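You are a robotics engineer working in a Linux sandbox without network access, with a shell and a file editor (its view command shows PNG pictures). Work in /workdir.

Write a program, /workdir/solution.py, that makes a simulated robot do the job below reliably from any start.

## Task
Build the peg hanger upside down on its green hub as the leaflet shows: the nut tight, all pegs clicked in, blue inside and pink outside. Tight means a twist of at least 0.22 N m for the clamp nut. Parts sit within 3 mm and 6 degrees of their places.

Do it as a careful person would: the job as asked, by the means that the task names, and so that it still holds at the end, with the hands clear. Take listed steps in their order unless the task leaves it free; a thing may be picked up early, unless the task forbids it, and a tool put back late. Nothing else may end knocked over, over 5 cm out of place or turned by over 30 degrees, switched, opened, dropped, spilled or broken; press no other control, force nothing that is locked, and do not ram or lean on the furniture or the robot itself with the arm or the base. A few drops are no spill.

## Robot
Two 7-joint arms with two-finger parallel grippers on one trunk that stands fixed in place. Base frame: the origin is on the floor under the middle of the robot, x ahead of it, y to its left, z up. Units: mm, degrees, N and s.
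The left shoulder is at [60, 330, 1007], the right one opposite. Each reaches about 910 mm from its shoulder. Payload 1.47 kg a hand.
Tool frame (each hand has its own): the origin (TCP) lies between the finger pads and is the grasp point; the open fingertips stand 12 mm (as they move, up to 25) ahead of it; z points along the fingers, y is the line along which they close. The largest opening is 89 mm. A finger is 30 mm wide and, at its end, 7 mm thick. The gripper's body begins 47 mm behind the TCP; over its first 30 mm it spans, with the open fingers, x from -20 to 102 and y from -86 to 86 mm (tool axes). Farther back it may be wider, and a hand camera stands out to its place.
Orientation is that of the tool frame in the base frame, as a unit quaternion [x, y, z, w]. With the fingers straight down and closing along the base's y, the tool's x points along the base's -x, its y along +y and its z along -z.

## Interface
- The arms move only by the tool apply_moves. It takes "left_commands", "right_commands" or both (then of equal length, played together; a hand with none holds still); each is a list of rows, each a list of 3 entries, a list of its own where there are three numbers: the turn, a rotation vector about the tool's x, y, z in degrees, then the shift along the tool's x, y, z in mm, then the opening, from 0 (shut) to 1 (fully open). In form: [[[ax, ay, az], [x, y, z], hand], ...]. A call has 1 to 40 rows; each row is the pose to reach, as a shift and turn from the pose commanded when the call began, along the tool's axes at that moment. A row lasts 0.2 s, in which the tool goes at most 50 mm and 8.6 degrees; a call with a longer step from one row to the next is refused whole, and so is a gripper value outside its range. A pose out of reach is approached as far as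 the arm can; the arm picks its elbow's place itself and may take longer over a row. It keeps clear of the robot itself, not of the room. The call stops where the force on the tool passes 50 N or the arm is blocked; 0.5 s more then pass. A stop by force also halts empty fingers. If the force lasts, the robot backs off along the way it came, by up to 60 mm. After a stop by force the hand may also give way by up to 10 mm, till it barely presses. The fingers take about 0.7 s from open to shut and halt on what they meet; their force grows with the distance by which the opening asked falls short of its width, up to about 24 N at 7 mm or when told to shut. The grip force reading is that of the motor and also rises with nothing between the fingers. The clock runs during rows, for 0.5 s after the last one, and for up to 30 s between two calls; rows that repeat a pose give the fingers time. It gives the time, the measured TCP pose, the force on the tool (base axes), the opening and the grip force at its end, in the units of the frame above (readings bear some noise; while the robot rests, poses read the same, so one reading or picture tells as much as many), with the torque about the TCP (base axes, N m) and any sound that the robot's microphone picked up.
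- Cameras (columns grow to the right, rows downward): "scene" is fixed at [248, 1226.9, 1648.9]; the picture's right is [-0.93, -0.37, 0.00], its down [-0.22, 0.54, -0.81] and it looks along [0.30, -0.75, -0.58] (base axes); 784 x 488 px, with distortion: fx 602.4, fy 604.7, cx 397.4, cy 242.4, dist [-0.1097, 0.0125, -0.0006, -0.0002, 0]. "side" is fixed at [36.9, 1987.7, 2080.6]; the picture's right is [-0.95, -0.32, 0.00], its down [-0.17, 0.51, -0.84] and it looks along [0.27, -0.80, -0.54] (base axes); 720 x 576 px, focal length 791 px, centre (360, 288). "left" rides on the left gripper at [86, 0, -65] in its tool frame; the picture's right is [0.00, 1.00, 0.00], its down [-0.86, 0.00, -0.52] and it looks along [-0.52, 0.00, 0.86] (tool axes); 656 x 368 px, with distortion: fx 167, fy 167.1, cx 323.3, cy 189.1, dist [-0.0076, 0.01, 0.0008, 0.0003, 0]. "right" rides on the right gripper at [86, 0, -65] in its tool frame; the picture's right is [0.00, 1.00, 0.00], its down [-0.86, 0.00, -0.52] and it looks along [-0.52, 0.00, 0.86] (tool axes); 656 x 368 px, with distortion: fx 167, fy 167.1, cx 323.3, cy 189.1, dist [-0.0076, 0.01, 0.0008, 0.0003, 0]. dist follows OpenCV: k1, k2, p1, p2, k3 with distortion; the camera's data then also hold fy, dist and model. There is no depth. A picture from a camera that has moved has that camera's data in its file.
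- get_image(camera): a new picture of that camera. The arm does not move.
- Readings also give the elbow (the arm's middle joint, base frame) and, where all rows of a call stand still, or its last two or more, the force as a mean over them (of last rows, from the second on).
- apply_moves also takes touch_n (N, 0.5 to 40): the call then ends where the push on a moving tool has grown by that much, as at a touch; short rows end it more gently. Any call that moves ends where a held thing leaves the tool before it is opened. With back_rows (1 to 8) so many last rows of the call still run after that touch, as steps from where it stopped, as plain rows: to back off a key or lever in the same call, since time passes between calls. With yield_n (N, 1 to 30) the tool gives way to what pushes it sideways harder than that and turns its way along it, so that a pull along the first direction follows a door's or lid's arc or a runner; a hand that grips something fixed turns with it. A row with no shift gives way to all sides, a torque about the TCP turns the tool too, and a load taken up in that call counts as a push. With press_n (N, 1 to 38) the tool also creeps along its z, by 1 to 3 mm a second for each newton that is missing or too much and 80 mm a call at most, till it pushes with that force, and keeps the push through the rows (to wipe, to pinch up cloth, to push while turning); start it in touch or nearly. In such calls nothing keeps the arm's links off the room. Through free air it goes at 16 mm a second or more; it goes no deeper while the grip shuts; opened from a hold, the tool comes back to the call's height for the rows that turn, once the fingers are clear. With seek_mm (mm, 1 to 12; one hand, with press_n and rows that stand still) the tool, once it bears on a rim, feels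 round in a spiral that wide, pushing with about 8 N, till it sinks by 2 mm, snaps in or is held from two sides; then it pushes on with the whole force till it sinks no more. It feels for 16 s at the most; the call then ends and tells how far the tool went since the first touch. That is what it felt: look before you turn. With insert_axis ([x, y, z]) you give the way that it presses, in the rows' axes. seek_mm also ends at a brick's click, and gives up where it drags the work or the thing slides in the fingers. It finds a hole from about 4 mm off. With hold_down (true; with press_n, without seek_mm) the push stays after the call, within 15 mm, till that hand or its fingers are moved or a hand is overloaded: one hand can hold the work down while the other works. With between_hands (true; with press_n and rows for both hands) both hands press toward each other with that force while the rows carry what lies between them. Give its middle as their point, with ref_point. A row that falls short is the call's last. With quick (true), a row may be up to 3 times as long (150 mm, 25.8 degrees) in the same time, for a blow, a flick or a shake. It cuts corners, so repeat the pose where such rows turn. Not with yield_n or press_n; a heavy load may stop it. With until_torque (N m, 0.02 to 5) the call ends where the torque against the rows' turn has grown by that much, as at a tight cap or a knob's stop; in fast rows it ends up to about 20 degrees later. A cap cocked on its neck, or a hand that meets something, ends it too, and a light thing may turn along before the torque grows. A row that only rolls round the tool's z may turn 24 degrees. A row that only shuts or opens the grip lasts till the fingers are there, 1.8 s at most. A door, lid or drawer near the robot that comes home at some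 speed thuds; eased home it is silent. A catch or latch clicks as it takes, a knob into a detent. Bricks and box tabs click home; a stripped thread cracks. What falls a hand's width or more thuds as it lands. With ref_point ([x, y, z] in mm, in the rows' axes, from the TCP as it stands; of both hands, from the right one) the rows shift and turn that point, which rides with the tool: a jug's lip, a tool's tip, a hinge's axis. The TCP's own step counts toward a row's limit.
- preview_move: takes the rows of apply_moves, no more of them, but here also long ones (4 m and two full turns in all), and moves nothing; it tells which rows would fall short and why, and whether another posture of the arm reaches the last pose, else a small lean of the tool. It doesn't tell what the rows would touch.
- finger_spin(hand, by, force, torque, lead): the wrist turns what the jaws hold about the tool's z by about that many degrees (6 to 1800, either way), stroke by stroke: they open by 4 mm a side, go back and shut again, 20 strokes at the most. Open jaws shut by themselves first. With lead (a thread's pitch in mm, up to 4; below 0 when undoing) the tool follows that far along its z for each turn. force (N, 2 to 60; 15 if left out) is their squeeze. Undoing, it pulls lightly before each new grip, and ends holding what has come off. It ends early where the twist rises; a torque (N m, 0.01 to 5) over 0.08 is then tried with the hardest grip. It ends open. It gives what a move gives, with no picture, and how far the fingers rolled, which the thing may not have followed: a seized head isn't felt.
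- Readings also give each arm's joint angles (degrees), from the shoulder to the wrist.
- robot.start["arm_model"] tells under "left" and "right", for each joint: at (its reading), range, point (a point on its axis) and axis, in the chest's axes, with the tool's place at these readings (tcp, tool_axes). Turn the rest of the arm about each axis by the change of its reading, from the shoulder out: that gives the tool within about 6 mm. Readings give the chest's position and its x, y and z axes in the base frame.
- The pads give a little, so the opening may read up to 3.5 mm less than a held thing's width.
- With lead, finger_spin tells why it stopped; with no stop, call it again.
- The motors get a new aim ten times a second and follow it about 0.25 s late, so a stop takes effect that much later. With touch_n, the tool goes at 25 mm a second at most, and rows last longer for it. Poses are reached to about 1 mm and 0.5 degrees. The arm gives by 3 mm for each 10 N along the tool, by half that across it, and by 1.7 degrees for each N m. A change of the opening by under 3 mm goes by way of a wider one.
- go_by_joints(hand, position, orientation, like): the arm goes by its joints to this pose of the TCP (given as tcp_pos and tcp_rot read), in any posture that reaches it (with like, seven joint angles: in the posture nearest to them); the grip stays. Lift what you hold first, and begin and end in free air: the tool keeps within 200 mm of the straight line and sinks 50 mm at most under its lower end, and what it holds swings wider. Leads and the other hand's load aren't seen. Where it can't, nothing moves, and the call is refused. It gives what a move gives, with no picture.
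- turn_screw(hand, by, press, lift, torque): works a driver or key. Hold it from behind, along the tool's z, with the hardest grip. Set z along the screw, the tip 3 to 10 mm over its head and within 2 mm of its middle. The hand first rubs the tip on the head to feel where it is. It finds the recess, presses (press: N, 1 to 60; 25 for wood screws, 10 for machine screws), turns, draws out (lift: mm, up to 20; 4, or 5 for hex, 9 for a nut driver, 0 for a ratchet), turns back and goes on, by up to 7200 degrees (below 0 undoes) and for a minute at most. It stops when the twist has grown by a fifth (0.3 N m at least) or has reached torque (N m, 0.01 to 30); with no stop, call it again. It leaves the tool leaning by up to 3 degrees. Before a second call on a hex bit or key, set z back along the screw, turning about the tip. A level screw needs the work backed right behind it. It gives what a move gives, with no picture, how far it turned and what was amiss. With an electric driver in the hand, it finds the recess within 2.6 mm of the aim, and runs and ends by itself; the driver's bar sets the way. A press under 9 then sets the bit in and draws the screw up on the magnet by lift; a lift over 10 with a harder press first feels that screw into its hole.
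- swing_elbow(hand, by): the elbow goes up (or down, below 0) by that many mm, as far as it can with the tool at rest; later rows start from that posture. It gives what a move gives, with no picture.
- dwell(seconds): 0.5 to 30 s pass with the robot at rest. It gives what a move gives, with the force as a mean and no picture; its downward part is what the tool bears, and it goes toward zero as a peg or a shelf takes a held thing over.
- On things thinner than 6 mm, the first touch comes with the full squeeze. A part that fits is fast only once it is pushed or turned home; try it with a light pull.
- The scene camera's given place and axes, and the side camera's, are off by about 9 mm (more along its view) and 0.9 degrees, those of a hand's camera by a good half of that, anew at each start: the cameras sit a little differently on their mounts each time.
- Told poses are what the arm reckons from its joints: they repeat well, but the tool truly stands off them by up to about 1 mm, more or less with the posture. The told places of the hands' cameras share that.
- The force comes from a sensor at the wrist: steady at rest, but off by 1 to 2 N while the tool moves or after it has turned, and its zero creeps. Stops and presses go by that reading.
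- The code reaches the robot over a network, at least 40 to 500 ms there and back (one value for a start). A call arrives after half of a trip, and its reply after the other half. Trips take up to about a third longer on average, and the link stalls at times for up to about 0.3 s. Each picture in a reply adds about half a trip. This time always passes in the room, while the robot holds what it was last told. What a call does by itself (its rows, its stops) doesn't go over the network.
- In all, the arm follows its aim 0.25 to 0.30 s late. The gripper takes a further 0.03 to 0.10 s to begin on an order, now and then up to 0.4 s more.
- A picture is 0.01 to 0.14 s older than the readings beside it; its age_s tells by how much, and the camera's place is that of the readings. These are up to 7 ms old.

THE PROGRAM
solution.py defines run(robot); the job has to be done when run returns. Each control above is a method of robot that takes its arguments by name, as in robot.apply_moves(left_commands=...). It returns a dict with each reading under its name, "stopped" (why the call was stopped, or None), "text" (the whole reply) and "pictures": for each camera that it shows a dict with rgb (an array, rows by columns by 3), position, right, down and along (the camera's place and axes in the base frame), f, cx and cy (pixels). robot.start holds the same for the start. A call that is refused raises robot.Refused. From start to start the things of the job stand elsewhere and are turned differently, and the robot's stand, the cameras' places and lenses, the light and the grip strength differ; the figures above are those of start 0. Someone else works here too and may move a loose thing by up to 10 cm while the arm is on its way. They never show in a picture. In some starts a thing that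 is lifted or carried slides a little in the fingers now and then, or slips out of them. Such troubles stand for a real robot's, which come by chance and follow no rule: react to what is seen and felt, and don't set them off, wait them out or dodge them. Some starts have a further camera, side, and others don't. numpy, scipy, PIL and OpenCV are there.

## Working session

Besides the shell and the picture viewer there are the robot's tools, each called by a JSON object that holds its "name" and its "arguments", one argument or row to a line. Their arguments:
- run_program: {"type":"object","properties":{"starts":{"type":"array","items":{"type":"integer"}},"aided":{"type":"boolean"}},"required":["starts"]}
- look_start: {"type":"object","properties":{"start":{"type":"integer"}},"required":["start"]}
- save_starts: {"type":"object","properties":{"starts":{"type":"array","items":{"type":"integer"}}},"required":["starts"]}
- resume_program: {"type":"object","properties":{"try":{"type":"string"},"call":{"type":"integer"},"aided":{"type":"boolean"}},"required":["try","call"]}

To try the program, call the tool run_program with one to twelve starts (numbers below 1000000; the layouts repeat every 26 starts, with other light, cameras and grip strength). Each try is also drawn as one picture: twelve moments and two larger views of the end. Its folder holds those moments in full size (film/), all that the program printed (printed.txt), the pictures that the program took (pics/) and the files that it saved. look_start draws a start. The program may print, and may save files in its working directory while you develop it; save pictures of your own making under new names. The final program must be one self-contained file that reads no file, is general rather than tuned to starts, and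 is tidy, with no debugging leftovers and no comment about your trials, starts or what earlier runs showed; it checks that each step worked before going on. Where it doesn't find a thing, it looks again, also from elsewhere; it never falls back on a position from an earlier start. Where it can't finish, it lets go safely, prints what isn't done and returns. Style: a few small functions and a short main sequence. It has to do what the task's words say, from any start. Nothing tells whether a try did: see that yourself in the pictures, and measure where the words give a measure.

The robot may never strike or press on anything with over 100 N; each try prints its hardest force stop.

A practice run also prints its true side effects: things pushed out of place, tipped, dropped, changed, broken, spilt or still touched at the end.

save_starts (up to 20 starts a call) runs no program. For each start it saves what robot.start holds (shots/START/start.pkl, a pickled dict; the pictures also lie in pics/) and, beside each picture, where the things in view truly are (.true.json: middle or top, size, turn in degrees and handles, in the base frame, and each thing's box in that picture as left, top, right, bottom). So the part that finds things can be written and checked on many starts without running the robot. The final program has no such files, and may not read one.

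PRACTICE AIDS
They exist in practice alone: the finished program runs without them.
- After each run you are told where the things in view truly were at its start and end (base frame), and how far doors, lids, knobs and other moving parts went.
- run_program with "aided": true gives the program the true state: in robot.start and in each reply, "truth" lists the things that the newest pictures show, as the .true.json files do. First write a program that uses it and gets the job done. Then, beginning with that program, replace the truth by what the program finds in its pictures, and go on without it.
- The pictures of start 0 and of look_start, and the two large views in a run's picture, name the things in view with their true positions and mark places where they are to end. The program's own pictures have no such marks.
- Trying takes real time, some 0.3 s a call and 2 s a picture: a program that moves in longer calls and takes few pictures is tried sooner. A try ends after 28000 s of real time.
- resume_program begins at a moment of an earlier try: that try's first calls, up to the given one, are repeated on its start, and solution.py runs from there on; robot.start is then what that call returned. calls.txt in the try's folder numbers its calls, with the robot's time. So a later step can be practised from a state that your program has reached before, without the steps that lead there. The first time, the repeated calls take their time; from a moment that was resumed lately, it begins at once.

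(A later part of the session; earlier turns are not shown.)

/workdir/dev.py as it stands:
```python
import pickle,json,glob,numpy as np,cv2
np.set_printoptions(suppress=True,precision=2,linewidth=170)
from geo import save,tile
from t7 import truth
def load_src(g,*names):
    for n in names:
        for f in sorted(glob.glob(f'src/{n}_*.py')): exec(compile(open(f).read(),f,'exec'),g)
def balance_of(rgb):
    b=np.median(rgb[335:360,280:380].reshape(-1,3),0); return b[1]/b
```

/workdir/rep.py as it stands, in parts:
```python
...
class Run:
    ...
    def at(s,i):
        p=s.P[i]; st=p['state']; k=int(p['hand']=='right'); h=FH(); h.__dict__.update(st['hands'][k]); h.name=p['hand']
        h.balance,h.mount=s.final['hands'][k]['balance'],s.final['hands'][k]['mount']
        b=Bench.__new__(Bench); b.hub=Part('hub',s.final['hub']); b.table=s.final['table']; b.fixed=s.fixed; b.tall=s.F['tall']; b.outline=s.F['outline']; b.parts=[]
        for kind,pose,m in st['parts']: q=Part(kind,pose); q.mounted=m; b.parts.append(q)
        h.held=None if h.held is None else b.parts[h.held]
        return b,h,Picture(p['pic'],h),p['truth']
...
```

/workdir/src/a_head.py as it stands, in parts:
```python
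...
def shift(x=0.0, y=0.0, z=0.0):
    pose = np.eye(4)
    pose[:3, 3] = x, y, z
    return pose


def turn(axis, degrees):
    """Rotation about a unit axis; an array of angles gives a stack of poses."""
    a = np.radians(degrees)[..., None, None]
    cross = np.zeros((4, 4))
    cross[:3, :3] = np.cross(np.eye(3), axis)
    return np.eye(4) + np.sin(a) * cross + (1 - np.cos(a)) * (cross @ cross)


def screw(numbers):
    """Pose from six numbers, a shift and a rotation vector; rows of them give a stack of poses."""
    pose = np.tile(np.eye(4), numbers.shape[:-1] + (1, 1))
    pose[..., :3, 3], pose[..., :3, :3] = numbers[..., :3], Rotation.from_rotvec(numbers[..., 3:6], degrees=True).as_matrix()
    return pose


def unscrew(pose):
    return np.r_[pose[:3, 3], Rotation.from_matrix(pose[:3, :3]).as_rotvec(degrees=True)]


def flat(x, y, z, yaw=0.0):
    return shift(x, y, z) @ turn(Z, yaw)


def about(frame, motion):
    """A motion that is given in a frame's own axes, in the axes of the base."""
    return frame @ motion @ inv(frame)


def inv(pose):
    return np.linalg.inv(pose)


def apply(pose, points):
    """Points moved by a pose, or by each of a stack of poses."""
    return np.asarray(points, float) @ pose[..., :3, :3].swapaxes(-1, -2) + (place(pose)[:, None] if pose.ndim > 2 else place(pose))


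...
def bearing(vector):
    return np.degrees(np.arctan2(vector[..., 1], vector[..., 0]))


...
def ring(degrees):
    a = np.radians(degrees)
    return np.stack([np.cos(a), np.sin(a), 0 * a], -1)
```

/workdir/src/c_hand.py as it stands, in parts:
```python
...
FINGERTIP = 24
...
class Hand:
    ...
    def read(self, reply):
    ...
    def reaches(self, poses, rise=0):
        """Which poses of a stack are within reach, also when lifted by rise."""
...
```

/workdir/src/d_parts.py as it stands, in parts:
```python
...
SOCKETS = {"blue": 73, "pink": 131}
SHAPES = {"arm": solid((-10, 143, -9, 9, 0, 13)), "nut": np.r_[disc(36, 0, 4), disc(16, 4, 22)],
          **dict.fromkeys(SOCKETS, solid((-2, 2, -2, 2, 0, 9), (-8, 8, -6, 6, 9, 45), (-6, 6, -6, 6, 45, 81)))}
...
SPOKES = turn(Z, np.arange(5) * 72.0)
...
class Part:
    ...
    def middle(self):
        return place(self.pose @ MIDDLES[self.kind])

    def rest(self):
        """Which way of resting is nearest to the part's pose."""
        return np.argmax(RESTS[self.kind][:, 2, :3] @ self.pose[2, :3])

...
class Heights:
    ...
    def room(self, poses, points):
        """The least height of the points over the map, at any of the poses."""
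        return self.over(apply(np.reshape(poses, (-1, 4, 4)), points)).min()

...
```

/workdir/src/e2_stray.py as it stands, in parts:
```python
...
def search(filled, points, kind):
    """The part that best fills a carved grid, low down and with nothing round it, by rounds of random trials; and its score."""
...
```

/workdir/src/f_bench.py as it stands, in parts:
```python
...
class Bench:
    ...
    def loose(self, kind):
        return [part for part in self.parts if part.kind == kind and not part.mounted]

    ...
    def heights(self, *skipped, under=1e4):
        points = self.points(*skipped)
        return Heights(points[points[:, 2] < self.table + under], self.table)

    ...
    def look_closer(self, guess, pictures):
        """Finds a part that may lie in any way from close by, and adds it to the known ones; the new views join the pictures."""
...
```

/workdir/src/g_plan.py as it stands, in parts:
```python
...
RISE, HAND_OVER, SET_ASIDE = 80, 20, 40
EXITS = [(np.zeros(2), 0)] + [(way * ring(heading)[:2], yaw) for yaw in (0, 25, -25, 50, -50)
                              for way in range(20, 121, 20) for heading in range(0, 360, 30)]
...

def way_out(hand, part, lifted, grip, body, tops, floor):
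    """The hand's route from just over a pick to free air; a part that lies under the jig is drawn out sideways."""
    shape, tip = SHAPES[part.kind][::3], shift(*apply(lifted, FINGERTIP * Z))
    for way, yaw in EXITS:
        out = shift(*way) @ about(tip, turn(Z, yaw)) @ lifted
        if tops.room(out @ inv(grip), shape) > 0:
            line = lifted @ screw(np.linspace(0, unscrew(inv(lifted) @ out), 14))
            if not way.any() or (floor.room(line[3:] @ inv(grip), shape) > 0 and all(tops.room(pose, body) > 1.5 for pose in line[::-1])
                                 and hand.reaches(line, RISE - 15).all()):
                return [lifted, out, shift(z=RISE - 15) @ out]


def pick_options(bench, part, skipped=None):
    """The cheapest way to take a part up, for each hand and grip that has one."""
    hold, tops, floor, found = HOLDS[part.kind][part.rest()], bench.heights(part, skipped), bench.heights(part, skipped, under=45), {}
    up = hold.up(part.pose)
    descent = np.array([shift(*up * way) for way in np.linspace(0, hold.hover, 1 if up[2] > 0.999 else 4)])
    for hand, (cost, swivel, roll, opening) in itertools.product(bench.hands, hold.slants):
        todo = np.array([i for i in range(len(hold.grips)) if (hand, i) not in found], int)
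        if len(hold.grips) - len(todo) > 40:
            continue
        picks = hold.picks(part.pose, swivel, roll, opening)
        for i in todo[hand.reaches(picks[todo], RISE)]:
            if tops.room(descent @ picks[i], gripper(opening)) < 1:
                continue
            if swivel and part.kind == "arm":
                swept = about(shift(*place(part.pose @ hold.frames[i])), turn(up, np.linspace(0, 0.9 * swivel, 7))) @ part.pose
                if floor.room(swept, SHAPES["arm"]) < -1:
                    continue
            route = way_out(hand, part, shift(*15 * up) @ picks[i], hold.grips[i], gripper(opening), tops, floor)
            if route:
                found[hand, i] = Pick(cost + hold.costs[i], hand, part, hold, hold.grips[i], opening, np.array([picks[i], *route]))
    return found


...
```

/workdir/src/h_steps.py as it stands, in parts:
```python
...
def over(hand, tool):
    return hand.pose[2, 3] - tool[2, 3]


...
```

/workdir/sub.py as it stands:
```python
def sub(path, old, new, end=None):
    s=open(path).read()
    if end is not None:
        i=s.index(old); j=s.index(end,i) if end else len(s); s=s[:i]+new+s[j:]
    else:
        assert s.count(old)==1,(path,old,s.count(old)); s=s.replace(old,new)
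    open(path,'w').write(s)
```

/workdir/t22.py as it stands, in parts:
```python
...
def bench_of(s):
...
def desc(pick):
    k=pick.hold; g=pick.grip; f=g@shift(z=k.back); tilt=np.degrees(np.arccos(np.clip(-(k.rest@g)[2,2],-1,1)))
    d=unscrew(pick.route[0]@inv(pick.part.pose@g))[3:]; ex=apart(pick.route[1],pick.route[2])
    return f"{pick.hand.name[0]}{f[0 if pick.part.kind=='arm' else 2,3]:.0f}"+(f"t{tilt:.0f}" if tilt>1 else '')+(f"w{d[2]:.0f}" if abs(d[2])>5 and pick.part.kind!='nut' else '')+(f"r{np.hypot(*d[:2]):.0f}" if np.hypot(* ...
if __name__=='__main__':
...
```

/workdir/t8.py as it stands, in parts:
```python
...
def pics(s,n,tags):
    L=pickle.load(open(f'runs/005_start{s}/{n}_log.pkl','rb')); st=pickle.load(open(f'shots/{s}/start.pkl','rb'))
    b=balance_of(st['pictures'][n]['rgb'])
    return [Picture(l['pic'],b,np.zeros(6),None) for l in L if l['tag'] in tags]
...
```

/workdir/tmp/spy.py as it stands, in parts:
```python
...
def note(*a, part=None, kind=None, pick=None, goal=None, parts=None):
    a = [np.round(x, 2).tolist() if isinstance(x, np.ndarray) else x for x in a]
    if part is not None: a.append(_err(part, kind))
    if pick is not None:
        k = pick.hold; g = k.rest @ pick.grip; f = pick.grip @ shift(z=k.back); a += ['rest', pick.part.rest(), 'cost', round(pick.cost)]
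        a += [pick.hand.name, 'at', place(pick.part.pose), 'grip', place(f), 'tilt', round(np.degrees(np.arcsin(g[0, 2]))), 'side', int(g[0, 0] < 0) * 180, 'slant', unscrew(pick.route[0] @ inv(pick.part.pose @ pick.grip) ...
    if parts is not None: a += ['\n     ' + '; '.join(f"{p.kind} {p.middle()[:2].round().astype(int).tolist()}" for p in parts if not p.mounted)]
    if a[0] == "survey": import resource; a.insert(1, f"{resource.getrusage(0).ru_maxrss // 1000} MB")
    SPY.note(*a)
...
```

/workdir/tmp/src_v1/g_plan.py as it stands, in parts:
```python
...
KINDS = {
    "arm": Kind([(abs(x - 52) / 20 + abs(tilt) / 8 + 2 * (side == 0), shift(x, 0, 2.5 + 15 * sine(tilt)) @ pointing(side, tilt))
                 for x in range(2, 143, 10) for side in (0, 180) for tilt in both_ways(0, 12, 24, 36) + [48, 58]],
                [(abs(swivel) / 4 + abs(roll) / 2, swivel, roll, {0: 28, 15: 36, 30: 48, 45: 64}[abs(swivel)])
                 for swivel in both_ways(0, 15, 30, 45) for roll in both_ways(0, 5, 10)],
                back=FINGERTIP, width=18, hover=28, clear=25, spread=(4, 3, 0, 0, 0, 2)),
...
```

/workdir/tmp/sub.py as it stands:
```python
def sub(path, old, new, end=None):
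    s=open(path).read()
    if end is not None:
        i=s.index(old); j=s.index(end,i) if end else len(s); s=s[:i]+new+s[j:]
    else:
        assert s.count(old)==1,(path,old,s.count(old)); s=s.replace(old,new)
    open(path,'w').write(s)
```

```bash
cd /workdir; export OMP_NUM_THREADS=1; cat > t82.py <<'E'
# replay every look_closer of some runs; prints the result beside the logged one
from rep import *
import rep,sys,glob,re
def note(*a,part=None,kind=None):
    if a[0]=='fits': print('    ',*a[1:])
rep.note=note
for pat in sys.argv[1:]:
  for f in sorted(glob.glob(f'runs/{pat}*/trace.txt')):
    L=open(f).read().split('\n'); pics=[]; todo=[]
    for l in L:
        if ' pic ' in l and '#' not in l: pics.append(int(l.split()[3]))
        if '# fine' in l and (not todo or todo[-1][0]!=pics[-5]): todo.append([pics[-5],l])
        elif '# fine' in l: todo[-1][1]=l
    if not todo: continue
    r=Run(f.split('/')[1])
    for i,l in todo:
        b,h,p,t=r.at(i); guess=b.parts.pop(); close=[r.at(k)[2] for k in range(i,i+5)]; it=iter(close)
        if KINDS and guess.kind not in KINDS if (KINDS:=os.environ.get('K','').split()) else False: continue
        b.view=lambda *a: next(it); h.shoulder=np.zeros(3); b.hands=[h]; t0=time.time(); ok=b.look_closer(guess,[]); q=b.parts[-1]; e=''
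        if ok and t:
            name,c={'arm':('hanger arm',(66.5,0,7)),'nut':('clamp nut',(0,0,11))}.get(q.kind,('swivel peg',(0,0,40.3))); c=apply(q.pose,c)
            th=min([x for x in t if x['name']==name] or [dict(centre=[0,0,0],tilt=0,yaw=0)],key=lambda x:np.linalg.norm(c-x['centre'])); e=f"ERR {(c-th['centre']).round(1)} yaw {(bearing(q.pose[:3,0])-th.get('yaw',0)+180)%360-180:.0f} tilt {th.get('tilt')}"
        print(f.split('/')[1],i,guess.kind,ok,*((q.rest(),q.middle().round(1)) if ok else ()),e,f'{time.time()-t0:.0f}s','| was',l[9:90],flush=True)
E
sed -i 's/^import rep,sys,glob,re/import rep,sys,glob,re,os/' t82.py; python t82.py 035; grep -n "PLAN pink" -A8 runs/035_start118/trace.txt | grep "PLAN\|last look" | cut -c1-220
```

```text
     [(0.9, 3), (0.8, 1), (0.4, 3), (0.4, 1)] [0.59 0.36 0.66 0.33 0.72]
035_start109 90 blue True 3 [ 458.4 -205.1  742.9]  2s | was  0.65 True rest 3 
     [(0.7, 0), (0.6, 0), (0.5, 3), (0.5, 1)] [0.63 0.38 0.28 0.44 0.46]
035_start109 121 pink True 0 [ 494.3 -176.1  768.8]  2s | was  0.54 True rest 0 
     [(1.1, 0), (0.7, 0), (0.5, 3), (0.4, 1)] [0.82 0.63 0.91 0.8  0.98]
035_start109 151 pink True 0 [ 495.8 -176.4  767.2]  2s | was  0.51 True rest 0 
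     [(3.7, 0), (3.2, 0), (2.6, 3), (1.6, 3), (1.3, 3), (1.3, 0)] [0.51 0.4  0.34 0.4  0.89]
035_start114 33 arm True 0 [677.9  79.3 726.2]  12s | was  0.69 True rest 0 
     [(3.6, 0), (3.4, 0), (2.9, 3), (2.9, 3), (1.5, 0), (1.5, 0)] [0.26 0.64 0.8  0.46 0.74]
035_start116 36 arm True 0 [733.8 113.5 726.4]  10s | was  0.71 True rest 0 
     [(4.4, 0), (2.5, 3), (1.6, 0), (1.5, 3), (1.4, 3), (1.2, 3)] [0.78 0.78 0.68 0.77 0.77]
035_start116 75 arm True 0 [579.9   3.6 807.1]  11s | was  0.76 True rest 0 
     [(1.8, 3), (1.7, 0), (1.2, 0), (1.2, 0), (1.1, 2), (1.1, 1)] [0.72 0.12 0.16 0.17 0.68]
035_start118 36 arm True 3 [551.1 353.  731.7]  11s | was  0.67 True rest 3 
     [(3.6, 0), (2.8, 3), (1.3, 3), (1.2, 0), (1.0, 3), (1.0, 3)] [0.45 0.87 0.33 0.4  0.92]
035_start119 30 arm True 0 [490.6 128.7 726.3]  11s | was  0.66 True rest 0 
     [(1.4, 0), (1.4, 0), (0.7, 1), (0.7, 1)] [0.92 0.99 0.65 0.68 0.66]
035_start123 45 nut True 0 [ 768.9 -160.1  727.1]  3s | was  0.77 True rest 0 
     [(4.3, 0), (4.3, 0), (3.0, 3), (3.0, 3), (1.5, 3), (1.4, 0)] [0.53 0.41 0.56 0.67 0.99]
035_start129 27 arm True 0 [640.9 171.6 726.3]  10s | was  0.72 True rest 0 
656:   # PLAN pink rest 0 cost 3 right at [ 579.7 -394.1  727.2] grip [ 0.  0. 54.] tilt -24 side 0 slant [ 0. -0.  0.] exit [0. 0. 0.] goal [801.9 -50.1 798.7 179.6]
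662-   # last look pink [0.21, 0.42, 0.0, 0.0, 0.0, -0.0] [0.34] False 
707:   # PLAN pink rest 0 cost 3 right at [ 579.3 -393.9  727.2] grip [ 0.  0. 54.] tilt 24 side 0 slant [ 0.  0. -0.] exit [0. 0. 0.] goal [801.9 -50.1 798.7  -0.4]
714-   # last look pink [-0.01, 0.05, 0.0, 0.0, 0.0, 0.0] [0.57] False 
731:   # PLAN pink rest 0 cost 3 right at [ 579.7 -333.6  727.2] grip [ 0.  0. 54.] tilt 24 side 0 slant [-0. -0. -0.] exit [0. 0. 0.] goal [691.5 101.2 798.7  71.6]
737-   # last look pink [0.04, 0.44, 0.0, 0.0, 0.0, 0.0] [0.7] False 
755:   # PLAN pink rest 0 cost 0 right at [ 723.9 -393.9  727.2] grip [ 0.  0. 54.] tilt 0 side 0 slant [-0. -0. -0.] exit [0. 0. 0.] goal [ 690.5 -199.1  798.7  -72.1]
760-   # last look pink [0.03, 0.65, 0.0, 0.0, 0.0, -0.0] [0.46] False 
777:   # PLAN pink rest 0 cost 0 right at [ 724.  -333.8  727.2] grip [ 0.  0. 54.] tilt 0 side 0 slant [ 0.  0. -0.] exit [0. 0. 0.] goal [514.8  46.  798.7 143.7]
783-   # last look pink [-0.12, 0.71, 0.0, 0.0, 0.0, 0.0] [0.6] False 
800:   # PLAN pink rest 0 cost 0 right at [ 675.6 -333.6  727.2] grip [ 0.  0. 54.] tilt 0 side 0 slant [-0.  0.  0.] exit [0. 0. 0.] goal [ 513.9 -140.2  798.7 -144.4]
806-   # last look pink [-0.03, 0.38, 0.0, 0.0, 0.0, 0.0] [0.67] False 
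```

```bash
cd /workdir; export OMP_NUM_THREADS=1; cat > t83.py <<'E'
from rep import *
import glob,sys
for d in sorted(glob.glob('runs/035_*')):
    P=pickle.load(open(d+'/pics.pkl','rb')); seen=set()
    for i,p in enumerate(P):
        if not p['state']: continue
        y=tuple(int(round((bearing(q[:3,0])+90)%180-90)) for k,q,m in p['state']['parts'] if k in SOCKETS and not m and q[2,3]<729 and q[2,2]>0.99)
        key=tuple(sorted(round(q[0,3],3) for k,q,m in p['state']['parts'] if k=='pink' and not m))
        if len(y)==10 and y not in seen or (len(y)>2 and max(map(abs,y))>12 and not any(set(y)<=set(s) for s in seen)): seen.add(y); print(d[5:],i,y)
E
python t83.py; python t73.py 035_start118 94 95 c 2>&1 | tail -1; cat t73.py
```

```text
035_start108 26 (-6, -4, 2, -1, 5, -2, 1, 1, -2, -5)
035_start108 47 (-5, -4, -2, -1, 7, -2, 0, -1, -4, -3)
035_start109 26 (-3, -4, 1, 2, 4, 0, 1, 3, -5, -1)
035_start114 26 (-7, 4, -3, 0, -5, -1, 3, 0, -4, 0)
035_start115 26 (-6, -3, 1, 1, -39, -4, 1, 0, -1, -5)
035_start115 35 (-5, 6, -4, 0, -38, -3, 1, -1, -2, 5)
035_start116 26 (-3, -4, 3, 1, -3, -2, 1, 2, 1, -4)
035_start116 35 (-2, 4, -3, -1, 0, 0, 0, 3, -3, -5)
035_start116 59 (-4, 6, -3, -1, -3, -2, 1, 1, -3, 1)
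035_start116 75 (4, 0, 0, -6, -4, 1, 1, 4, -2, -2)
035_start118 26 (-6, 0, -5, -1, 0, -2, 2, 1, 7, 5)
035_start118 50 (-6, -3, -4, 0, 3, -3, 1, 2, -69, 6)
035_start119 26 (-5, 3, -8, -2, -3, -3, 2, -1, -2, -1)
035_start120 26 (-4, -3, 4, 0, 2, -1, 2, 2, -5, 2)
035_start122 26 (-4, 1, 4, 1, 0, 0, 0, 1, 12, -1)
035_start123 26 (-4, -4, 0, 1, -3, -1, 4, 5, -2, -1)
035_start128 26 (-4, -6, -1, 5, -6, 0, 1, 2, 3, 0)
035_start129 26 (-5, -4, 2, -1, -4, -1, 3, 4, 0, -4)
TypeError: 'NoneType' object is not iterable
from rep import *
import sys
r=Run(sys.argv[1]); ims=[]
for i in range(int(sys.argv[2]),int(sys.argv[3])+1):
    b,h,p,t=r.at(i); c=[x for x in t if sys.argv[4] in x['name']][0]['centre']; c=p.project(np.array(c,float)).round().astype(int); w=80
    im=np.pad(np.clip(p.raw*p.balance*1.3,0,255).astype(np.uint8),((200,200),(200,200),(0,0)))[c[1]+200-w:c[1]+200+w,c[0]+200-w:c[0]+200+w]
    im=cv2.resize(im,(480,480),interpolation=cv2.INTER_CUBIC); cv2.putText(im,str(i),(3,14),0,.5,(255,255,0),1); ims.append(im)
save('tmp/a.png',tile(ims,3))
```

```bash
cd /workdir; export OMP_NUM_THREADS=1; cat > t84.py <<'E'
import re,glob,numpy as np
n=0;runs=0
for f in sorted(glob.glob('runs/0[23]*/trace.txt')):
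    L=open(f).read().split('\n'); hub=None; plan=None; runs+=1; closed=None
    for i,l in enumerate(L):
        m=re.search(r'# survey (?:\d+ MB )?\[([-\d.]+), ([-\d.]+)',l)
        if m: hub=np.array([float(m[1]),float(m[2]),720])
        if '# PLAN' in l: plan=l; pi=i
        if 'TROUBLE a part slipped' in l and hub is not None and not any('DROP' in x for x in L[i-4:i]):
            m=re.search(r'\[([-\d.]+), ([-\d.]+), ([-\d.]+)\] F',L[i-1]); at=re.search(r'at \[\s*([-\d.]+)\s+([-\d.]+)',plan)
            if not m: continue
            pos=np.array(m.groups(),float)-hub; calls=[x for x in L[pi:i] if '#' not in x and ' pic' not in x]
            k=max(j for j,x in enumerate(calls) if ' 1r ' in x and 'apply' in x and j<len(calls)-1) if any(' 1r ' in x for x in calls[:-1]) else 0
            fine=[x for x in L[i:i+170] if '# fine' in x][:1]
            print(f.split('/')[1],plan.split()[2],'from',(np.array(at.groups(),float)-hub[:2]).round(),'at',pos.round(),'r',round(np.hypot(*pos[:2])),L[i-1].split()[2],'t',L[i-1].split()[1],[x[10:34] for x in fine]); n+=1
print(n,runs)
E
python t84.py
```

```text
020_start6 arm from [86. 15.] at [173.  71.  58.] r 187 apply t 175.4 []
020_start6 arm from [ 89. 134.] at [129. 168.  92.] r 211 apply t 307.7 []
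027_start11 arm from [ 86. 134.] at [-58. 172.  43.] r 182 apply t 191.9 []
027_start2 arm from [-131.  129.] at [-50. 131. 103.] r 140 apply t 186.4 []
027_start2 blue from [ -14. -345.] at [  -1. -147.  174.] r 147 go_by t 714.4 []
027_start2 blue from [-110. -285.] at [ -55. -131.  182.] r 142 go_by t 866.2 []
027_start23 blue from [ -15. -285.] at [ -11. -277.  172.] r 277 go_by t 655.9 []
027_start3 blue from [-111. -285.] at [ -82. -211.  181.] r 227 go_by t 704.1 []
027_start7 arm from [-114.  224.] at [-94. 188. 111.] r 210 apply t 201.8 []
032_start0 arm from [ 21. 217.] at [ 29. 156. 142.] r 158 go_by t 244.1 ['0.67 True rest 1 [-2.3, ']
032_start11 arm from [ 85. 133.] at [-67. 187.  44.] r 198 apply t 197.1 []
032_start12 arm from [119. 138.] at [ 85. 208. 125.] r 225 go_by t 505.2 []
032_start22 arm from [ 88. 366.] at [108. 331.  71.] r 348 apply t 381.1 []
032_start23 pink from [ -63. -285.] at [ -64. -283.  138.] r 291 apply t 1084.7 ['0.7 True rest 3 [-1.1, -']
032_start23 pink from [ -89. -154.] at [-224.  -33.  117.] r 227 go_by t 1432.3 ['0.64 True rest 0 [-0.9, ']
032_start23 pink from [  33. -285.] at [-136. -101.  171.] r 169 go_by t 1701.8 ['0.58 True rest 3 [-0.9, ']
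032_start7 arm from [ 98. 151.] at [106. 203.  76.] r 229 apply t 260.9 []
033_start60 arm from [ 94. 152.] at [ 93. 215. 107.] r 234 apply t 262.5 []
033_start63 arm from [ 85. 133.] at [-57. 169.  42.] r 178 apply t 218.0 []
033_start64 blue from [ -15. -344.] at [-43. 204. 167.] r 208 go_by t 2049.6 ['0.75 True rest 3 [-1.2, ']
033_start64 blue from [-214.  140.] at [ -9. 257. 194.] r 257 go_by t 2308.8 ['0.42 True rest 3 [-0.7, ']
033_start64 blue from [-232.  141.] at [-12. 257.  86.] r 257 apply t 2618.4 ['0.75 True rest 1 [-1.3, ']
033_start64 blue from [-13. 425.] at [-36. 229. 187.] r 232 go_by t 2871.4 ['0.75 True rest 3 [-1.3, ']
033_start64 blue from [  34. -345.] at [-11. 256.  88.] r 257 apply t 3571.4 ['0.75 True rest 3 [-1.3, ']
033_start68 blue from [ -15. -344.] at [  -2. -146.  175.] r 146 go_by t 1092.0 ['0.78 True rest 3 [-0.6, ']
034_start60 arm from [ 95. 152.] at [ 94. 217. 137.] r 237 go_by t 257.2 []
034_start60 nut from [-110. -169.] at [ -6. 143. 145.] r 143 go_by t 1151.7 []
034_start83 arm from [137. 186.] at [ 92.  25. 137.] r 96 go_by t 197.3 ['0.73 True rest 3 ERR [-0']
034_start83 arm from [  8. 252.] at [ -9. 301. 107.] r 301 apply t 665.6 []
034_start83 arm from [-180.  314.] at [-100.  287.  159.] r 304 go_by t 780.9 []
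035_start108 arm from [184. 392.] at [161. 340.  97.] r 376 apply t 316.6 []
035_start109 blue from [-111. -285.] at [-112. -285.  171.] r 306 go_by t 976.0 ['0.65 True rest 3 ']
035_start115 arm from [ 86. 134.] at [-50. 179.  43.] r 186 apply t 212.8 []
33 85
```

```bash
cd /workdir; export OMP_NUM_THREADS=1; for r in 035_start115 033_start63 032_start11 034_start60 032_start7; do echo == $r; grep -m1 -B9 "TROUBLE a part slipped" runs/$r/trace.txt | cut -c1-250;  grep -m1 -B20 "TROUBLE a part slipped" runs/$r/trace.txt | grep PLAN | tail -1 | cut -c1-250; done; grep -A45 -m1 "TROUBLE a part slipped" runs/035_start115/trace.txt | grep -A1 "# survey"|cut -c1-200
```

```text
== 035_start115
111 198.6 go_by r   [329.6, -520.2, 1057.1] F [-0.1, 0.2, 0.1] w 88.9  
112 201.2 go_by l   [570.2, 394.9, 994.2] F [0.5, -0.4, -0.7] w 88.9  
113 203.0 go_by l   [678.7, 114.8, 829.7] F [0.6, 0.2, -1.2] w 88.9  
114 205.5 apply l 4r  [679.8, 113.3, 778.6] F [0.8, -0.2, -0.9] w 27.7  
115 pic left 26 
   # last look arm [-0.2, -0.37, 0.0, 0.0, 0.0, 0.17] [0.38, 0.6, 0.0, 1.0] 0 
116 208.6 apply l 8r {'touch_n': 5} [679.3, 115.4, 749.2] F [-0.2, -0.5, 0.5] w 27.7  
117 209.9 apply l 1r  [679.3, 115.4, 749.6] F [0.0, -0.3, 0.7] w 18.7  
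118 212.8 apply l 21r  [643.3, 179.8, 763.0] F [-0.6, -1.6, 0.1] w 0.0 ['stopped in row 11 (left hand): the held thing left the tool'] 
   # TROUBLE a part slipped out of the fingers
   # PLAN arm rest 0 cost 8 left at [779.3 134.2 720.6] grip [102.    0.    2.5] tilt 0 side 180 slant [-9.7 -2.3  0. ] exit [-62.8 101.7   0. ] goal [701.8  26.5 794.1  72. ]
== 033_start63
112 203.3 go_by r   [329.1, -520.2, 1056.6] F [-0.2, -0.1, -0.4] w 88.7  
113 205.9 go_by l   [565.8, 392.7, 990.1] F [3.5, 5.7, 0.8] w 88.7  
114 208.5 go_by l   [668.6, 111.4, 829.7] F [3.3, 5.6, 1.0] w 88.7  
115 211.0 apply l 4r  [668.5, 110.3, 776.5] F [3.0, 5.6, 1.2] w 27.6  
116 pic left 26 
   # last look arm [-0.08, -0.32, 0.0, 0.0, 0.0, 0.08] [0.22, 0.65, 0.0, 0.94] ERR [ 0.8 -0.6 -0. ] yaw -0.4 tilt 0
117 214.0 apply l 8r {'touch_n': 5} [668.9, 110.2, 749.7] F [0.4, 0.1, 0.3] w 27.6  
118 215.2 apply l 1r  [668.8, 110.2, 749.9] F [0.1, 0.1, 0.9] w 18.8  
119 218.0 apply l 21r  [636.3, 169.1, 761.7] F [-0.5, -1.8, 0.0] w 0.0 ['stopped in row 10 (left hand): the held thing left the tool'] 
   # TROUBLE a part slipped out of the fingers
   # PLAN arm rest 0 cost 10 left at [778.4 132.8 720. ] grip [112.    0.    2.5] tilt 0 side 180 slant [-9.7 -2.3  0. ] exit [-62.8 101.7   0. ] goal [701.4  26.2 793.5  72. ]
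== 032_start11
114 184.3 go_by r   [329.9, -519.3, 1057.0] F [-0.6, 3.7, 2.7] w 88.7  
115 186.0 go_by l   [566.0, 389.7, 989.9] F [-0.4, 0.4, -0.2] w 88.7 ['JOINTS [-5.0, 0.0, 5.0, -0.0, -1.0, -0.0, 0.0]'] 
116 188.3 go_by l   [668.5, 112.2, 830.7] F [-0.3, 0.6, -0.2] w 88.7  
117 190.5 apply l 4r  [668.8, 111.0, 777.3] F [-0.5, 0.6, -0.4] w 27.5  
118 pic left 26 
   # last look arm [-0.11, 0.54, 0.0, 0.0, 0.0, -0.11] [0.32, 0.81, 0.0, 1.0] ERR [ 0.9 -0.3  0.3] yaw -0.4 tilt 0
119 193.0 apply l 8r {'touch_n': 5} [668.4, 110.1, 749.2] F [0.2, -0.4, 0.3] w 27.5  
120 194.1 apply l 1r  [668.1, 110.1, 748.9] F [-0.3, -0.4, 0.3] w 18.8  
121 197.1 apply l 21r  [626.5, 187.5, 763.8] F [0.1, -0.8, -0.1] w 0.0 ['stopped in row 12 (left hand): the held thing left the tool'] 
   # TROUBLE a part slipped out of the fingers
   # PLAN arm rest 0 cost 10 left at [778.3 133.9 720.3] grip [112.    0.    2.5] tilt 0 side 180 slant [-9.7 -2.4  0. ] exit [-62.7 101.7   0. ] goal [670.8  16.9 793.8 144. ]
== 034_start60
129 245.2 go_by l   [636.7, 264.3, 872.4] F [-0.5, -0.4, -0.5] w 28.0  
130 247.3 apply l 6r  [636.1, 264.9, 774.9] F [-0.4, -0.2, -0.3] w 28.0  
131 pic left 29 
   # last look arm [-0.13, 0.38, 0.0, 0.0, 0.0, -0.07] [0.99, 1.0, 1.0, 1.0] 1 ERR [-0.1  0.9  0.4] yaw -0.3 tilt 0
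132 250.5 apply l 8r {'touch_n': 5} [636.3, 264.5, 746.4] F [0.0, 0.3, 0.2] w 28.0  
133 251.8 apply l 1r  [636.3, 264.5, 746.5] F [0.2, 0.5, 0.4] w 17.8  
134 254.8 apply l 10r  [635.6, 264.1, 826.9] F [0.1, 0.4, -0.4] w 17.8  
135 256.0 apply l 1r  [634.6, 264.7, 856.5] F [0.3, 0.4, -0.1] w 17.8  
136 257.2 go_by l   [636.0, 267.9, 856.7] F [0.6, 1.5, 0.0] w 0.0 ['stopped (left hand): the held thing left the tool', 'JOINTS [-11.0, -5.0, 1.0, 9.0, -1.0, -3.0, 36.0]'] 
   # TROUBLE a part slipped out of the fingers
   # PLAN arm rest 0 cost 0 left at [637.1 202.5 720.4] grip [62.   0.   2.5] tilt 0 side 180 slant [ 0. -0. -0.] exit [0. 0. 0.] goal [570.   50.5 793.9   0. ]
== 032_start7
137 247.2 go_by l   [794.1, 127.1, 856.3] F [-0.3, -0.8, -0.9] w 28.0  
138 249.1 go_by l   [797.2, 166.3, 857.8] F [-0.6, -0.6, -1.1] w 28.0  
139 250.9 go_by l   [798.5, 203.2, 859.2] F [-0.1, -0.4, -1.1] w 28.0  
140 253.5 apply l 5r  [797.9, 202.0, 777.5] F [-0.3, -0.4, -1.1] w 28.0  
141 pic left 29 
   # last look arm [0.25, -0.66, 0.0, 0.0, 0.0, -0.11] [0.64, 1.0, 1.0, 0.81] ERR [ 0.5  0.2 -0.1] yaw -0.0 tilt 0
142 256.6 apply l 9r {'touch_n': 5} [799.7, 203.8, 748.8] F [-0.1, 0.0, 0.1] w 28.0  
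143 258.6 apply l 1r  [799.9, 203.8, 749.2] F [0.0, 0.1, 0.2] w 18.8  
144 260.9 apply l 10r  [798.9, 203.2, 796.0] F [0.2, 0.1, 0.2] w 0.0 ['stopped in row 8 (left hand): the held thing left the tool'] 
   # TROUBLE a part slipped out of the fingers
   # PLAN arm rest 0 cost 7 left at [790.8 151.3 719.9] grip [52.   0.   2.5] tilt 0 side 0 slant [-2.2 -9.7  0. ] exit [0. 0. 0.] goal [ 670.6  -15.9  793.4 -144. ]
   # survey 241 MB 
     arm [834, 353]; arm [803, 236]; arm [591, 268]; arm [498, 389]; arm [689, 115]; nut [658, -469]; blue [725, -346]; blue [581, -346]; blue [677, -346]; blue [677, -285]; blue [581, -286]; pink [77
```

```bash
cd /workdir; export OMP_NUM_THREADS=1; cat > t85.py <<'E'
import re,glob,numpy as np,collections
for f in sorted(glob.glob('runs/0[23]*/trace.txt')):
    L=open(f).read().split('\n'); idx=[i for i,l in enumerate(L) if '# PLAN' in l]+[len(L)]
    for i,j in zip(idx,idx[1:]):
        m=re.search(r'PLAN (\w+) .*grip \[(.*?)\] tilt (\S+) side (\d+) slant \[(.*?)\] exit \[(.*?)\]',L[i])
        if not m or m[1]=='nut': continue
        s=np.array(m[5].split(),float); g=np.array(m[2].split(),float)
        if np.hypot(*s[:2])>2 or abs(s[2])>10 or (m[1]=='arm' and (g[0]>115 or abs(int(m[3]))>30)):
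            B=L[i:j]; k=[n for n,x in enumerate(B) if 'last look' in x]
            w=re.search(r' w ([\d.]+)',B[k[0]+2]) if k and k[0]+2<len(B) else None
            print(f.split('/')[1],m[1],'rest',(re.search(r'rest (\d)',L[i]) or '00')[1],'x',g[0],'tilt',m[3],'roll',round(np.hypot(*s[:2])),'sw',round(s[2]),'exit',round(np.linalg.norm(np.array(m[6].split(),float))),'w',w and w[1],[x[13:50] for x in B if 'TROUBLE' in x or 'DROP' in x], sum('shown' in x for x in B))
E
python t85.py | sort -k10,10n -k12,12n | cut -c1-170
```

```text
035_start116 arm rest 0 x 12.0 tilt 0 roll 0 sw -45 exit 60 w 64.0 [] 0
035_start116 arm rest 0 x 132.0 tilt 0 roll 0 sw -45 exit 80 w 18.0 ["a hanger arm isn't in its place"] 0
027_start11 arm rest 0 x 52.0 tilt 36 roll 0 sw -30 exit 0 w 18.0 [] 0
032_start11 arm rest 0 x 52.0 tilt 36 roll 0 sw -30 exit 0 w 18.3 [] 0
032_start12 arm rest 0 x 2.0 tilt 0 roll 0 sw -30 exit 60 w 17.9 ['a part slipped out of the fingers'] 0
033_start63 arm rest 0 x 59.6 tilt 36 roll 0 sw -30 exit 0 w 18.1 [' [825.9, 333.0, 776.6]', 'a part slipped out of the fingers'] 0
035_start109 blue rest 3 x -0.0 tilt 0 roll 0 sw -30 exit 60 w 18.0 [] 1
035_start115 arm rest 0 x 59.6 tilt 36 roll 0 sw -30 exit 0 w 17.9 [] 0
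027_start20 pink rest 0 x 0.0 tilt 32 roll 0 sw -15 exit 0 w 12.4 [] 0
032_start20 pink rest 0 x 0.0 tilt 40 roll 0 sw -15 exit 0 w 12.0 [] 0
033_start73 arm rest 0 x 34.7 tilt 12 roll 0 sw -15 exit 20 w 35.6 ["the hanger arm isn't where it was"] 0
034_start75 arm rest 0 x 42.0 tilt 0 roll 0 sw -15 exit 20 w 17.9 [] 0
032_start12 arm rest 0 x 132.0 tilt -12 roll 0 sw 0 exit 20 w 17.9 [] 0
035_start114 arm rest 0 x 119.3 tilt -12 roll 0 sw 0 exit 0 w 17.9 [] 0
035_start116 arm rest 0 x 136.7 tilt -24 roll 0 sw 0 exit 0 w 18.0 [] 0
027_start12 arm rest 0 x 142.0 tilt -58 roll 0 sw 15 exit 40 w 35.6 ["the hanger arm isn't where it was"] 0
032_start23 pink rest 3 x -0.0 tilt -58 roll 0 sw 15 exit 40 w 16.6 [] 1
033_start68 blue rest 3 x -0.0 tilt 0 roll 0 sw 15 exit 0 w 17.6 [] 1
027_start16 arm rest 0 x 52.0 tilt -36 roll 0 sw 30 exit 0 w 18.0 [] 0
033_start64 blue rest 1 x 2.7 tilt 12 roll 0 sw 30 exit 62 w 14.7 [] 1
027_start7 arm rest 0 x 52.0 tilt -48 roll 3 sw 34 exit 0 w 18.8 [] 0
032_start7 arm rest 0 x 52.0 tilt -48 roll 3 sw 34 exit 0 w 18.4 [] 0
034_start85 arm rest 0 x 42.3 tilt -48 roll 3 sw 34 exit 0 w 18.0 [] 0
027_start20 arm rest 0 x 52.0 tilt -36 roll 4 sw -33 exit 0 w 18.4 [] 0
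032_start20 arm rest 0 x 52.0 tilt -36 roll 4 sw -33 exit 0 w 18.4 [] 0
032_start12 arm rest 0 x 142.0 tilt -36 roll 4 sw 3 exit 40 w 0.0 ["the fingers didn't get hold of the ha"] 0
035_start116 arm rest 0 x 134.4 tilt -36 roll 4 sw 3 exit 40 w 0.0 ["the fingers didn't get hold of the ha"] 0
035_start108 arm rest 0 x 49.3 tilt -12 roll 5 sw -1 exit 0 w 18.4 [] 0
027_start11 arm rest 0 x 92.0 tilt 0 roll 5 sw 0 exit 59 w 28.1 ["the hanger arm isn't where it was"] 0
027_start23 arm rest 0 x 52.0 tilt 0 roll 5 sw 0 exit 0 w 18.4 [] 0
027_start3 arm rest 0 x 52.0 tilt 0 roll 5 sw 0 exit 20 w 18.2 [] 0
032_start23 arm rest 0 x 52.0 tilt 0 roll 5 sw 0 exit 0 w 18.4 [] 0
033_start55 arm rest 0 x 52.0 tilt 0 roll 5 sw 0 exit 20 w 18.4 [] 0
033_start56 blue rest 3 x 0.0 tilt 12 roll 5 sw 0 exit 20 w 15.1 [] 0
033_start73 arm rest 0 x 72.0 tilt 0 roll 5 sw 0 exit 40 w 27.6 ["the hanger arm isn't where it was"] 0
033_start75 arm rest 0 x 42.0 tilt 0 roll 5 sw 0 exit 0 w 18.5 [' [783.1, 199.5, 815.7]', 'a part slipped out of the fingers'] 0
033_start77 arm rest 0 x 52.0 tilt 0 roll 5 sw 0 exit 40 w 18.8 [] 0
034_start75 arm rest 0 x 42.0 tilt 0 roll 5 sw 0 exit 0 w 18.5 [' [784.7, 200.3, 817.0]', 'a part slipped out of the fingers'] 0
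034_start75 arm rest 0 x 52.0 tilt 0 roll 5 sw 0 exit 0 w 18.5 [] 0
034_start81 arm rest 0 x 52.0 tilt 0 roll 5 sw 0 exit 20 w 18.4 [] 0
035_start129 arm rest 0 x 62.0 tilt 0 roll 5 sw 0 exit 40 w 27.6 [] 0
033_start68 arm rest 0 x 69.3 tilt -12 roll 5 sw 14 exit 40 w 18.5 [' [744.2, 170.1, 780.0]', 'a part slipped out of the fingers'] 0
032_start23 pink rest 3 x -0.0 tilt -24 roll 5 sw 17 exit 0 w 17.3 [] 1
033_start64 blue rest 3 x -0.0 tilt 36 roll 8 sw 21 exit 0 w 17.5 ["the blue peg doesn't go into its plac"] 4
031_start3 blue rest 3 x -0.0 tilt 24 roll 9 sw -49 exit 120 w 0.0 ["the fingers didn't get hold of the bl"] 0
033_start55 pink rest 3 x -0.0 tilt -24 roll 9 sw -4 exit 0 w 17.6 ['k [547.9, -97.7, 855.2]', 'a part slipped out of the fingers'] 0
027_start16 arm rest 0 x 52.0 tilt -24 roll 9 sw 11 exit 40 w 18.7 [] 0
032_start16 arm rest 0 x 52.0 tilt -24 roll 9 sw 11 exit 40 w 18.5 ["the hanger arm doesn't go into its pl"] 1
035_start120 arm rest 0 x 56.7 tilt -24 roll 9 sw 11 exit 40 w 18.4 [] 0
033_start68 arm rest 0 x 49.3 tilt -12 roll 10 sw -2 exit 20 w 18.9 [] 0
027_start11 arm rest 0 x 112.0 tilt 0 roll 10 sw 0 exit 119 w 18.8 ['a part slipped out of the fingers'] 0
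027_start7 arm rest 0 x 52.0 tilt 0 roll 10 sw 0 exit 0 w 19.2 [] 0
032_start11 arm rest 0 x 112.0 tilt 0 roll 10 sw 0 exit 119 w 18.8 ['a part slipped out of the fingers'] 0
032_start7 arm rest 0 x 52.0 tilt 0 roll 10 sw 0 exit 0 w 18.8 ['a part slipped out of the fingers'] 0
032_start7 arm rest 0 x 52.0 tilt 0 roll 10 sw 0 exit 0 w 18.8 [] 0
033_start56 blue rest 3 x -0.0 tilt 0 roll 10 sw 0 exit 0 w 17.7 [] 1
033_start63 arm rest 0 x 112.0 tilt 0 roll 10 sw 0 exit 120 w 18.8 ['a part slipped out of the fingers'] 0
033_start63 arm rest 0 x 92.0 tilt 0 roll 10 sw 0 exit 78 w 18.8 [] 0
033_start64 arm rest 0 x 102.0 tilt 0 roll 10 sw 0 exit 120 w 18.9 [] 0
034_start85 arm rest 0 x 52.0 tilt 0 roll 10 sw 0 exit 0 w 19.2 [] 0
035_start115 arm rest 0 x 102.0 tilt 0 roll 10 sw 0 exit 120 w 18.7 ['a part slipped out of the fingers'] 0
035_start115 arm rest 0 x 72.0 tilt 0 roll 10 sw 0 exit 58 w 19.1 [] 0
020_start21 arm rest 0 x 102.0 tilt -12 roll 10 sw 2 exit 0 w 18.7 [] 0
```

```bash
cd /workdir; export OMP_NUM_THREADS=1; cat > t86.py <<'E'
from t22 import *
b=bench_of(11); part=min(b.loose('arm'),key=lambda p:np.linalg.norm(p.middle()[:2]-(713,118)))
pk=pick_options(b,part); print(sorted((round(p.cost,1),desc(p)) for p in pk.values()))
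p=min(pk.values(),key=lambda p:p.cost); floor=b.heights(part,under=45)
line=p.route[1]@screw(np.linspace(0,unscrew(inv(p.route[1])@p.route[2]),14))
print(unscrew(inv(p.route[1])@p.route[2]).round(1))
leg=apply(b.hub.pose@SPOKES[1],(150,0,0))
for q in line:
    a=q@inv(p.grip); print(apply(inv(a),leg)[:2].round(1), round(floor.room(a,SHAPES['arm'][::3]),1))
E
python t86.py
```

```text
[(np.float64(7.5), 'l102r10x119'), (np.float64(9.5), 'l102r10x119'), (np.float64(10.5), 'l112r10x119'), (np.float64(12.5), 'l112r10x119'), (np.float64(13.5), 'l122r10x118'), (np.float64(14.0), 'l115t12r10x104'), (np.float64(15.0), 'l112r10x119'), (np.float64(15.0), 'l119t12r10x115'), (np.float64(15.0), 'r119t12r10x115'), (np.float64(15.5), 'l122r10x118'), (np.float64(16.5), 'l132r10x100'), (np.float64(17.0), 'l112r10x119'), (np.float64(17.0), 'l125t12r10x104'), (np.float64(18.0), 'l122r10x118'), (np.float64(18.5), 'l132r10x100'), (np.float64(20.0), 'l122r10x118'), (np.float64(20.0), 'l135t12r10x101'), (np.float64(21.0), 'l132r10x118'), (np.float64(21.5), 'l140t12r10x122'), (np.float64(23.0), 'l132r10x118'), (np.float64(23.0), 'l142t24r9x123'), (np.float64(23.0), 'l145t12r10x122'), (np.float64(24.5), 'l147t24r9x123')]
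[ -36.3 -112.1  -19.8    0.     8.7  -49.2]
[35.4 -8.2] -24.8
[32.5  5. ] -24.8
[31.1 18.5] -23.0
[31.1 32.2] 16.6
[32.8 45.8] 16.6
[36.  59.4] 16.6
[40.7 72.6] 3.6
[46.9 85.4] 3.6
[54.6 97.7] 9.3
[ 63.7 109.3] 16.6
[ 74.1 120.1] 3.6
[ 85.8 129.9] 3.6
[ 98.8 138.6] 3.6
[112.8 146.2] 3.6
```

```bash
cd /workdir; export OMP_NUM_THREADS=1; cat > tmp/ed.py <<'E'
import sys; sys.path.insert(0,'/workdir')
from sub import sub
G='src/g_plan.py'
sub(G,'''            if not way.any() or (floor.room(line[3:] @ inv(grip), shape) > 0 and all(tops.room(pose, body) > 1.5 for pose in line[::-1])
                                 and hand.reaches(line, RISE - 15).all()):
''','''            rubs = (floor.over(apply(line @ inv(grip), shape)) < 0).sum(1)
            if not way.any() or (rubs.max() == rubs[0] and not rubs[3:].any() and all(tops.room(pose, body) > 1.5 for pose in line[::-1])
                                 and hand.reaches(line, RISE - 15).all()):
''')
E
python tmp/ed.py; python t86.py; python t22.py 11 12 16 25 0 1
```

```text
[(np.float64(15.0), 'l119t12r10x98')]
[-65.5 -68.2 -26.2 -10.4  -8.5  48.2]
[ 36. -12.] -24.5
[ 31.6 -12.9] -24.5
[ 27.  -14.5] -14.9
[ 22.2 -16.8] 16.6
[ 17.3 -19.8] 16.6
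[ 12.4 -23.6] 16.6
[  7.5 -28.2] 16.6
[  2.8 -33.5] 16.6
[ -1.6 -39.6] 16.6
[ -5.8 -46.5] 16.6
[ -9.5 -54.2] 16.6
[-12.8 -62.5] 16.6
[-15.4 -71.6] 16.6
[-17.5 -81.3] 16.6
11 [692.   0.] | l119t12r10x98 l49t12 l77t24 l60t36w-30 l52 | r6 | r54t32 r54t32 r54 r54 r54 | r72t48 r72t48 r54t8 r54 r54 20s
12 [642.  50.] | l134t12w-29r5x39 l55t12x40 l52 l52 l52 | l6 | r54t24 l54t8 r54 r54 r54 | l54t48 l54t24 r54 r54 r54 28s
16 [642.  50.] | l131t58x40 l42 l52 l52 l52 | l6 | r54t24 l54t8 r54 r54 r54 | l54t48 l54t24 r54 r54 r54 19s
25 [692.   0.] | l62r5x40 l15t12x60>[-68. 285.] r89t12 l52 l52 l57t24 | r6 | r54t32 r54t32 r54 r54 r54 | r72t48 r72t48 r54t8 r54 r54 28s
0 [642. 100.] | l102x20 l52 l52 l52 l52 | l6 | l54t16 l54 r54 r54 r54 | l54t24 l54t8 r54 r54 r54 20s
1 [642.  50.] | l52x20 l45t12 l49t12 l52 l52 | l6 | r54t24 l54t8 r54 r54 r54 | l54t48 l54t24 r54 r54 r54 31s
```

```bash
cd /workdir; export OMP_NUM_THREADS=1; cat > tmp/ed.py <<'E'
import sys; sys.path.insert(0,'/workdir')
from sub import sub
G='src/g_plan.py'
sub(G,'def way_out(','''def way_out(hand, part, lifted, grip, body, tops, floor):
    """The hand's route from just over a pick to free air; a part under the jig is drawn out, if need be first along its length."""
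    def is_free(start, end):
        line = start @ screw(np.linspace(0, unscrew(inv(start) @ end), 14))
        rubs = (floor.over(apply(line @ inv(grip), shape)) < 0).sum(1)
        return ((rubs - np.minimum.accumulate(rubs)).max() < 5 and all(tops.room(pose, body) > 1.5 for pose in line[::-1])
                and hand.reaches(line, RISE - 15).all())

    shape, outward = SHAPES[part.kind][::3], ring(bearing(apply(lifted, FINGERTIP * Z) - part.middle()))
    for drawn in (shift(*way * outward) @ lifted for way in (0, 20, 40, 60)):
        if not is_free(lifted, drawn):
            return None
        for way, yaw in EXITS:
            out = shift(*way) @ about(shift(*apply(drawn, FINGERTIP * Z)), turn(Z, yaw)) @ drawn
            if tops.room(out @ inv(grip), shape) > 0 and is_free(drawn, out):
                return [lifted, drawn, out, shift(z=RISE - 15) @ out]


''',end='def pick_options(')
E
python tmp/ed.py; sed -i 's/ex=apart(pick.route\[1\],pick.route\[2\])/ex=apart(pick.route[2],pick.route[3]); dr=apart(pick.route[1],pick.route[2])/; s/+(f"x{ex:.0f}" if ex else/+(f"d{dr:.0f}" if dr else "")+(f"x{ex:.0f}" if ex else/' t22.py; sed -i "s/'exit', place(pick.route\[2\]) - place(pick.route\[1\])/'exit', place(pick.route[3]) - place(pick.route[1]), 'drawn', round(float(apart(pick.route[1], pick.route[2])))/" tmp/spy.py
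cat > t87.py <<'E'
from t22 import *
rng=np.random.default_rng(0)
for s,c in eval(sys.argv[1]):
  for k in range(4):
    b=bench_of(s); part=min(b.loose('arm'),key=lambda p:np.linalg.norm(p.middle()[:2]-c)); t=time.time()
    if k: part.pose=about(shift(*part.middle()),flat(*rng.normal(0,1,2),0,rng.normal(0,.4)))@part.pose
    pk=pick_options(b,part); print(s,len(pk),sorted((round(float(p.cost),1),desc(p)) for p in pk.values())[:4],f'{time.time()-t:.0f}s',flush=True)
E
python t87.py "[(11,(713,118)),(25,(657,118))]" > tmp/p1.txt & python t87.py "[(12,(733,113)),(16,(742,123))]" > tmp/p2.txt; wait; cat tmp/p1.txt tmp/p2.txt
```

```text
11 11 [(7.5, 'l102r10x97'), (9.0, 'l99t12r10x98'), (10.5, 'l112r10x97'), (12.0, 'l102r10x97')] 6s
11 11 [(7.5, 'l102r10x97'), (9.0, 'l99t12r10x98'), (10.5, 'l112r10x97'), (12.0, 'l102r10x97')] 6s
11 9 [(7.5, 'l102r10x97'), (9.0, 'l99t12r10x98'), (10.5, 'l112r10x97'), (12.0, 'l102r10x97')] 6s
11 14 [(7.5, 'l102r10x97'), (9.0, 'l99t12r10x98'), (10.5, 'l112r10x97'), (12.0, 'l102r10x97')] 6s
25 55 [(5.0, 'l62r5x40'), (5.5, 'l72r5x40'), (6.5, 'l59t12r5x40'), (6.8, 'l62w-15r5x40')] 4s
25 47 [(5.0, 'l62r5x40'), (6.8, 'l62w-15r5x40'), (7.0, 'l52r10x40'), (7.0, 'l75t12r5x40')] 4s
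25 48 [(5.0, 'l62r5x40'), (5.5, 'l72r5x40'), (6.5, 'l59t12r5x40'), (7.0, 'l52r10x40')] 4s
25 48 [(5.0, 'l62r5x40'), (6.8, 'l62w-15r5x40'), (7.0, 'l52r10x40'), (7.0, 'l75t12r5x40')] 4s
12 6 [(24.5, 'l134t12w-29r5x39'), (26.0, 'l139t12w-29r5x39'), (26.5, 'l134t12w-29r5x39'), (28.0, 'l139t12w-29r5x39')] 4s
12 4 [(26.0, 'l139t12w-29r5x39'), (28.0, 'l139t12w-29r5x39'), (30.2, 'l142w-45x60'), (32.2, 'l142w-45x60')] 3s
12 4 [(26.0, 'l139t12w-29r5x39'), (28.0, 'l139t12w-29r5x39'), (30.2, 'l142w-45x60'), (32.2, 'l142w-45x60')] 3s
12 5 [(27.8, 'l142w-45x60'), (28.8, 'l137w-45x60'), (30.2, 'l142w-45x60'), (30.8, 'l137w-45x60')] 4s
16 2 [(21.8, 'l131t58x40'), (23.0, 'l132t48r3x17')] 3s
16 1 [(23.0, 'l132t48r3x40')] 3s
16 1 [(23.0, 'l132t48r3x36')] 3s
16 1 [(23.0, 'l132t48r3x36')] 3s
```

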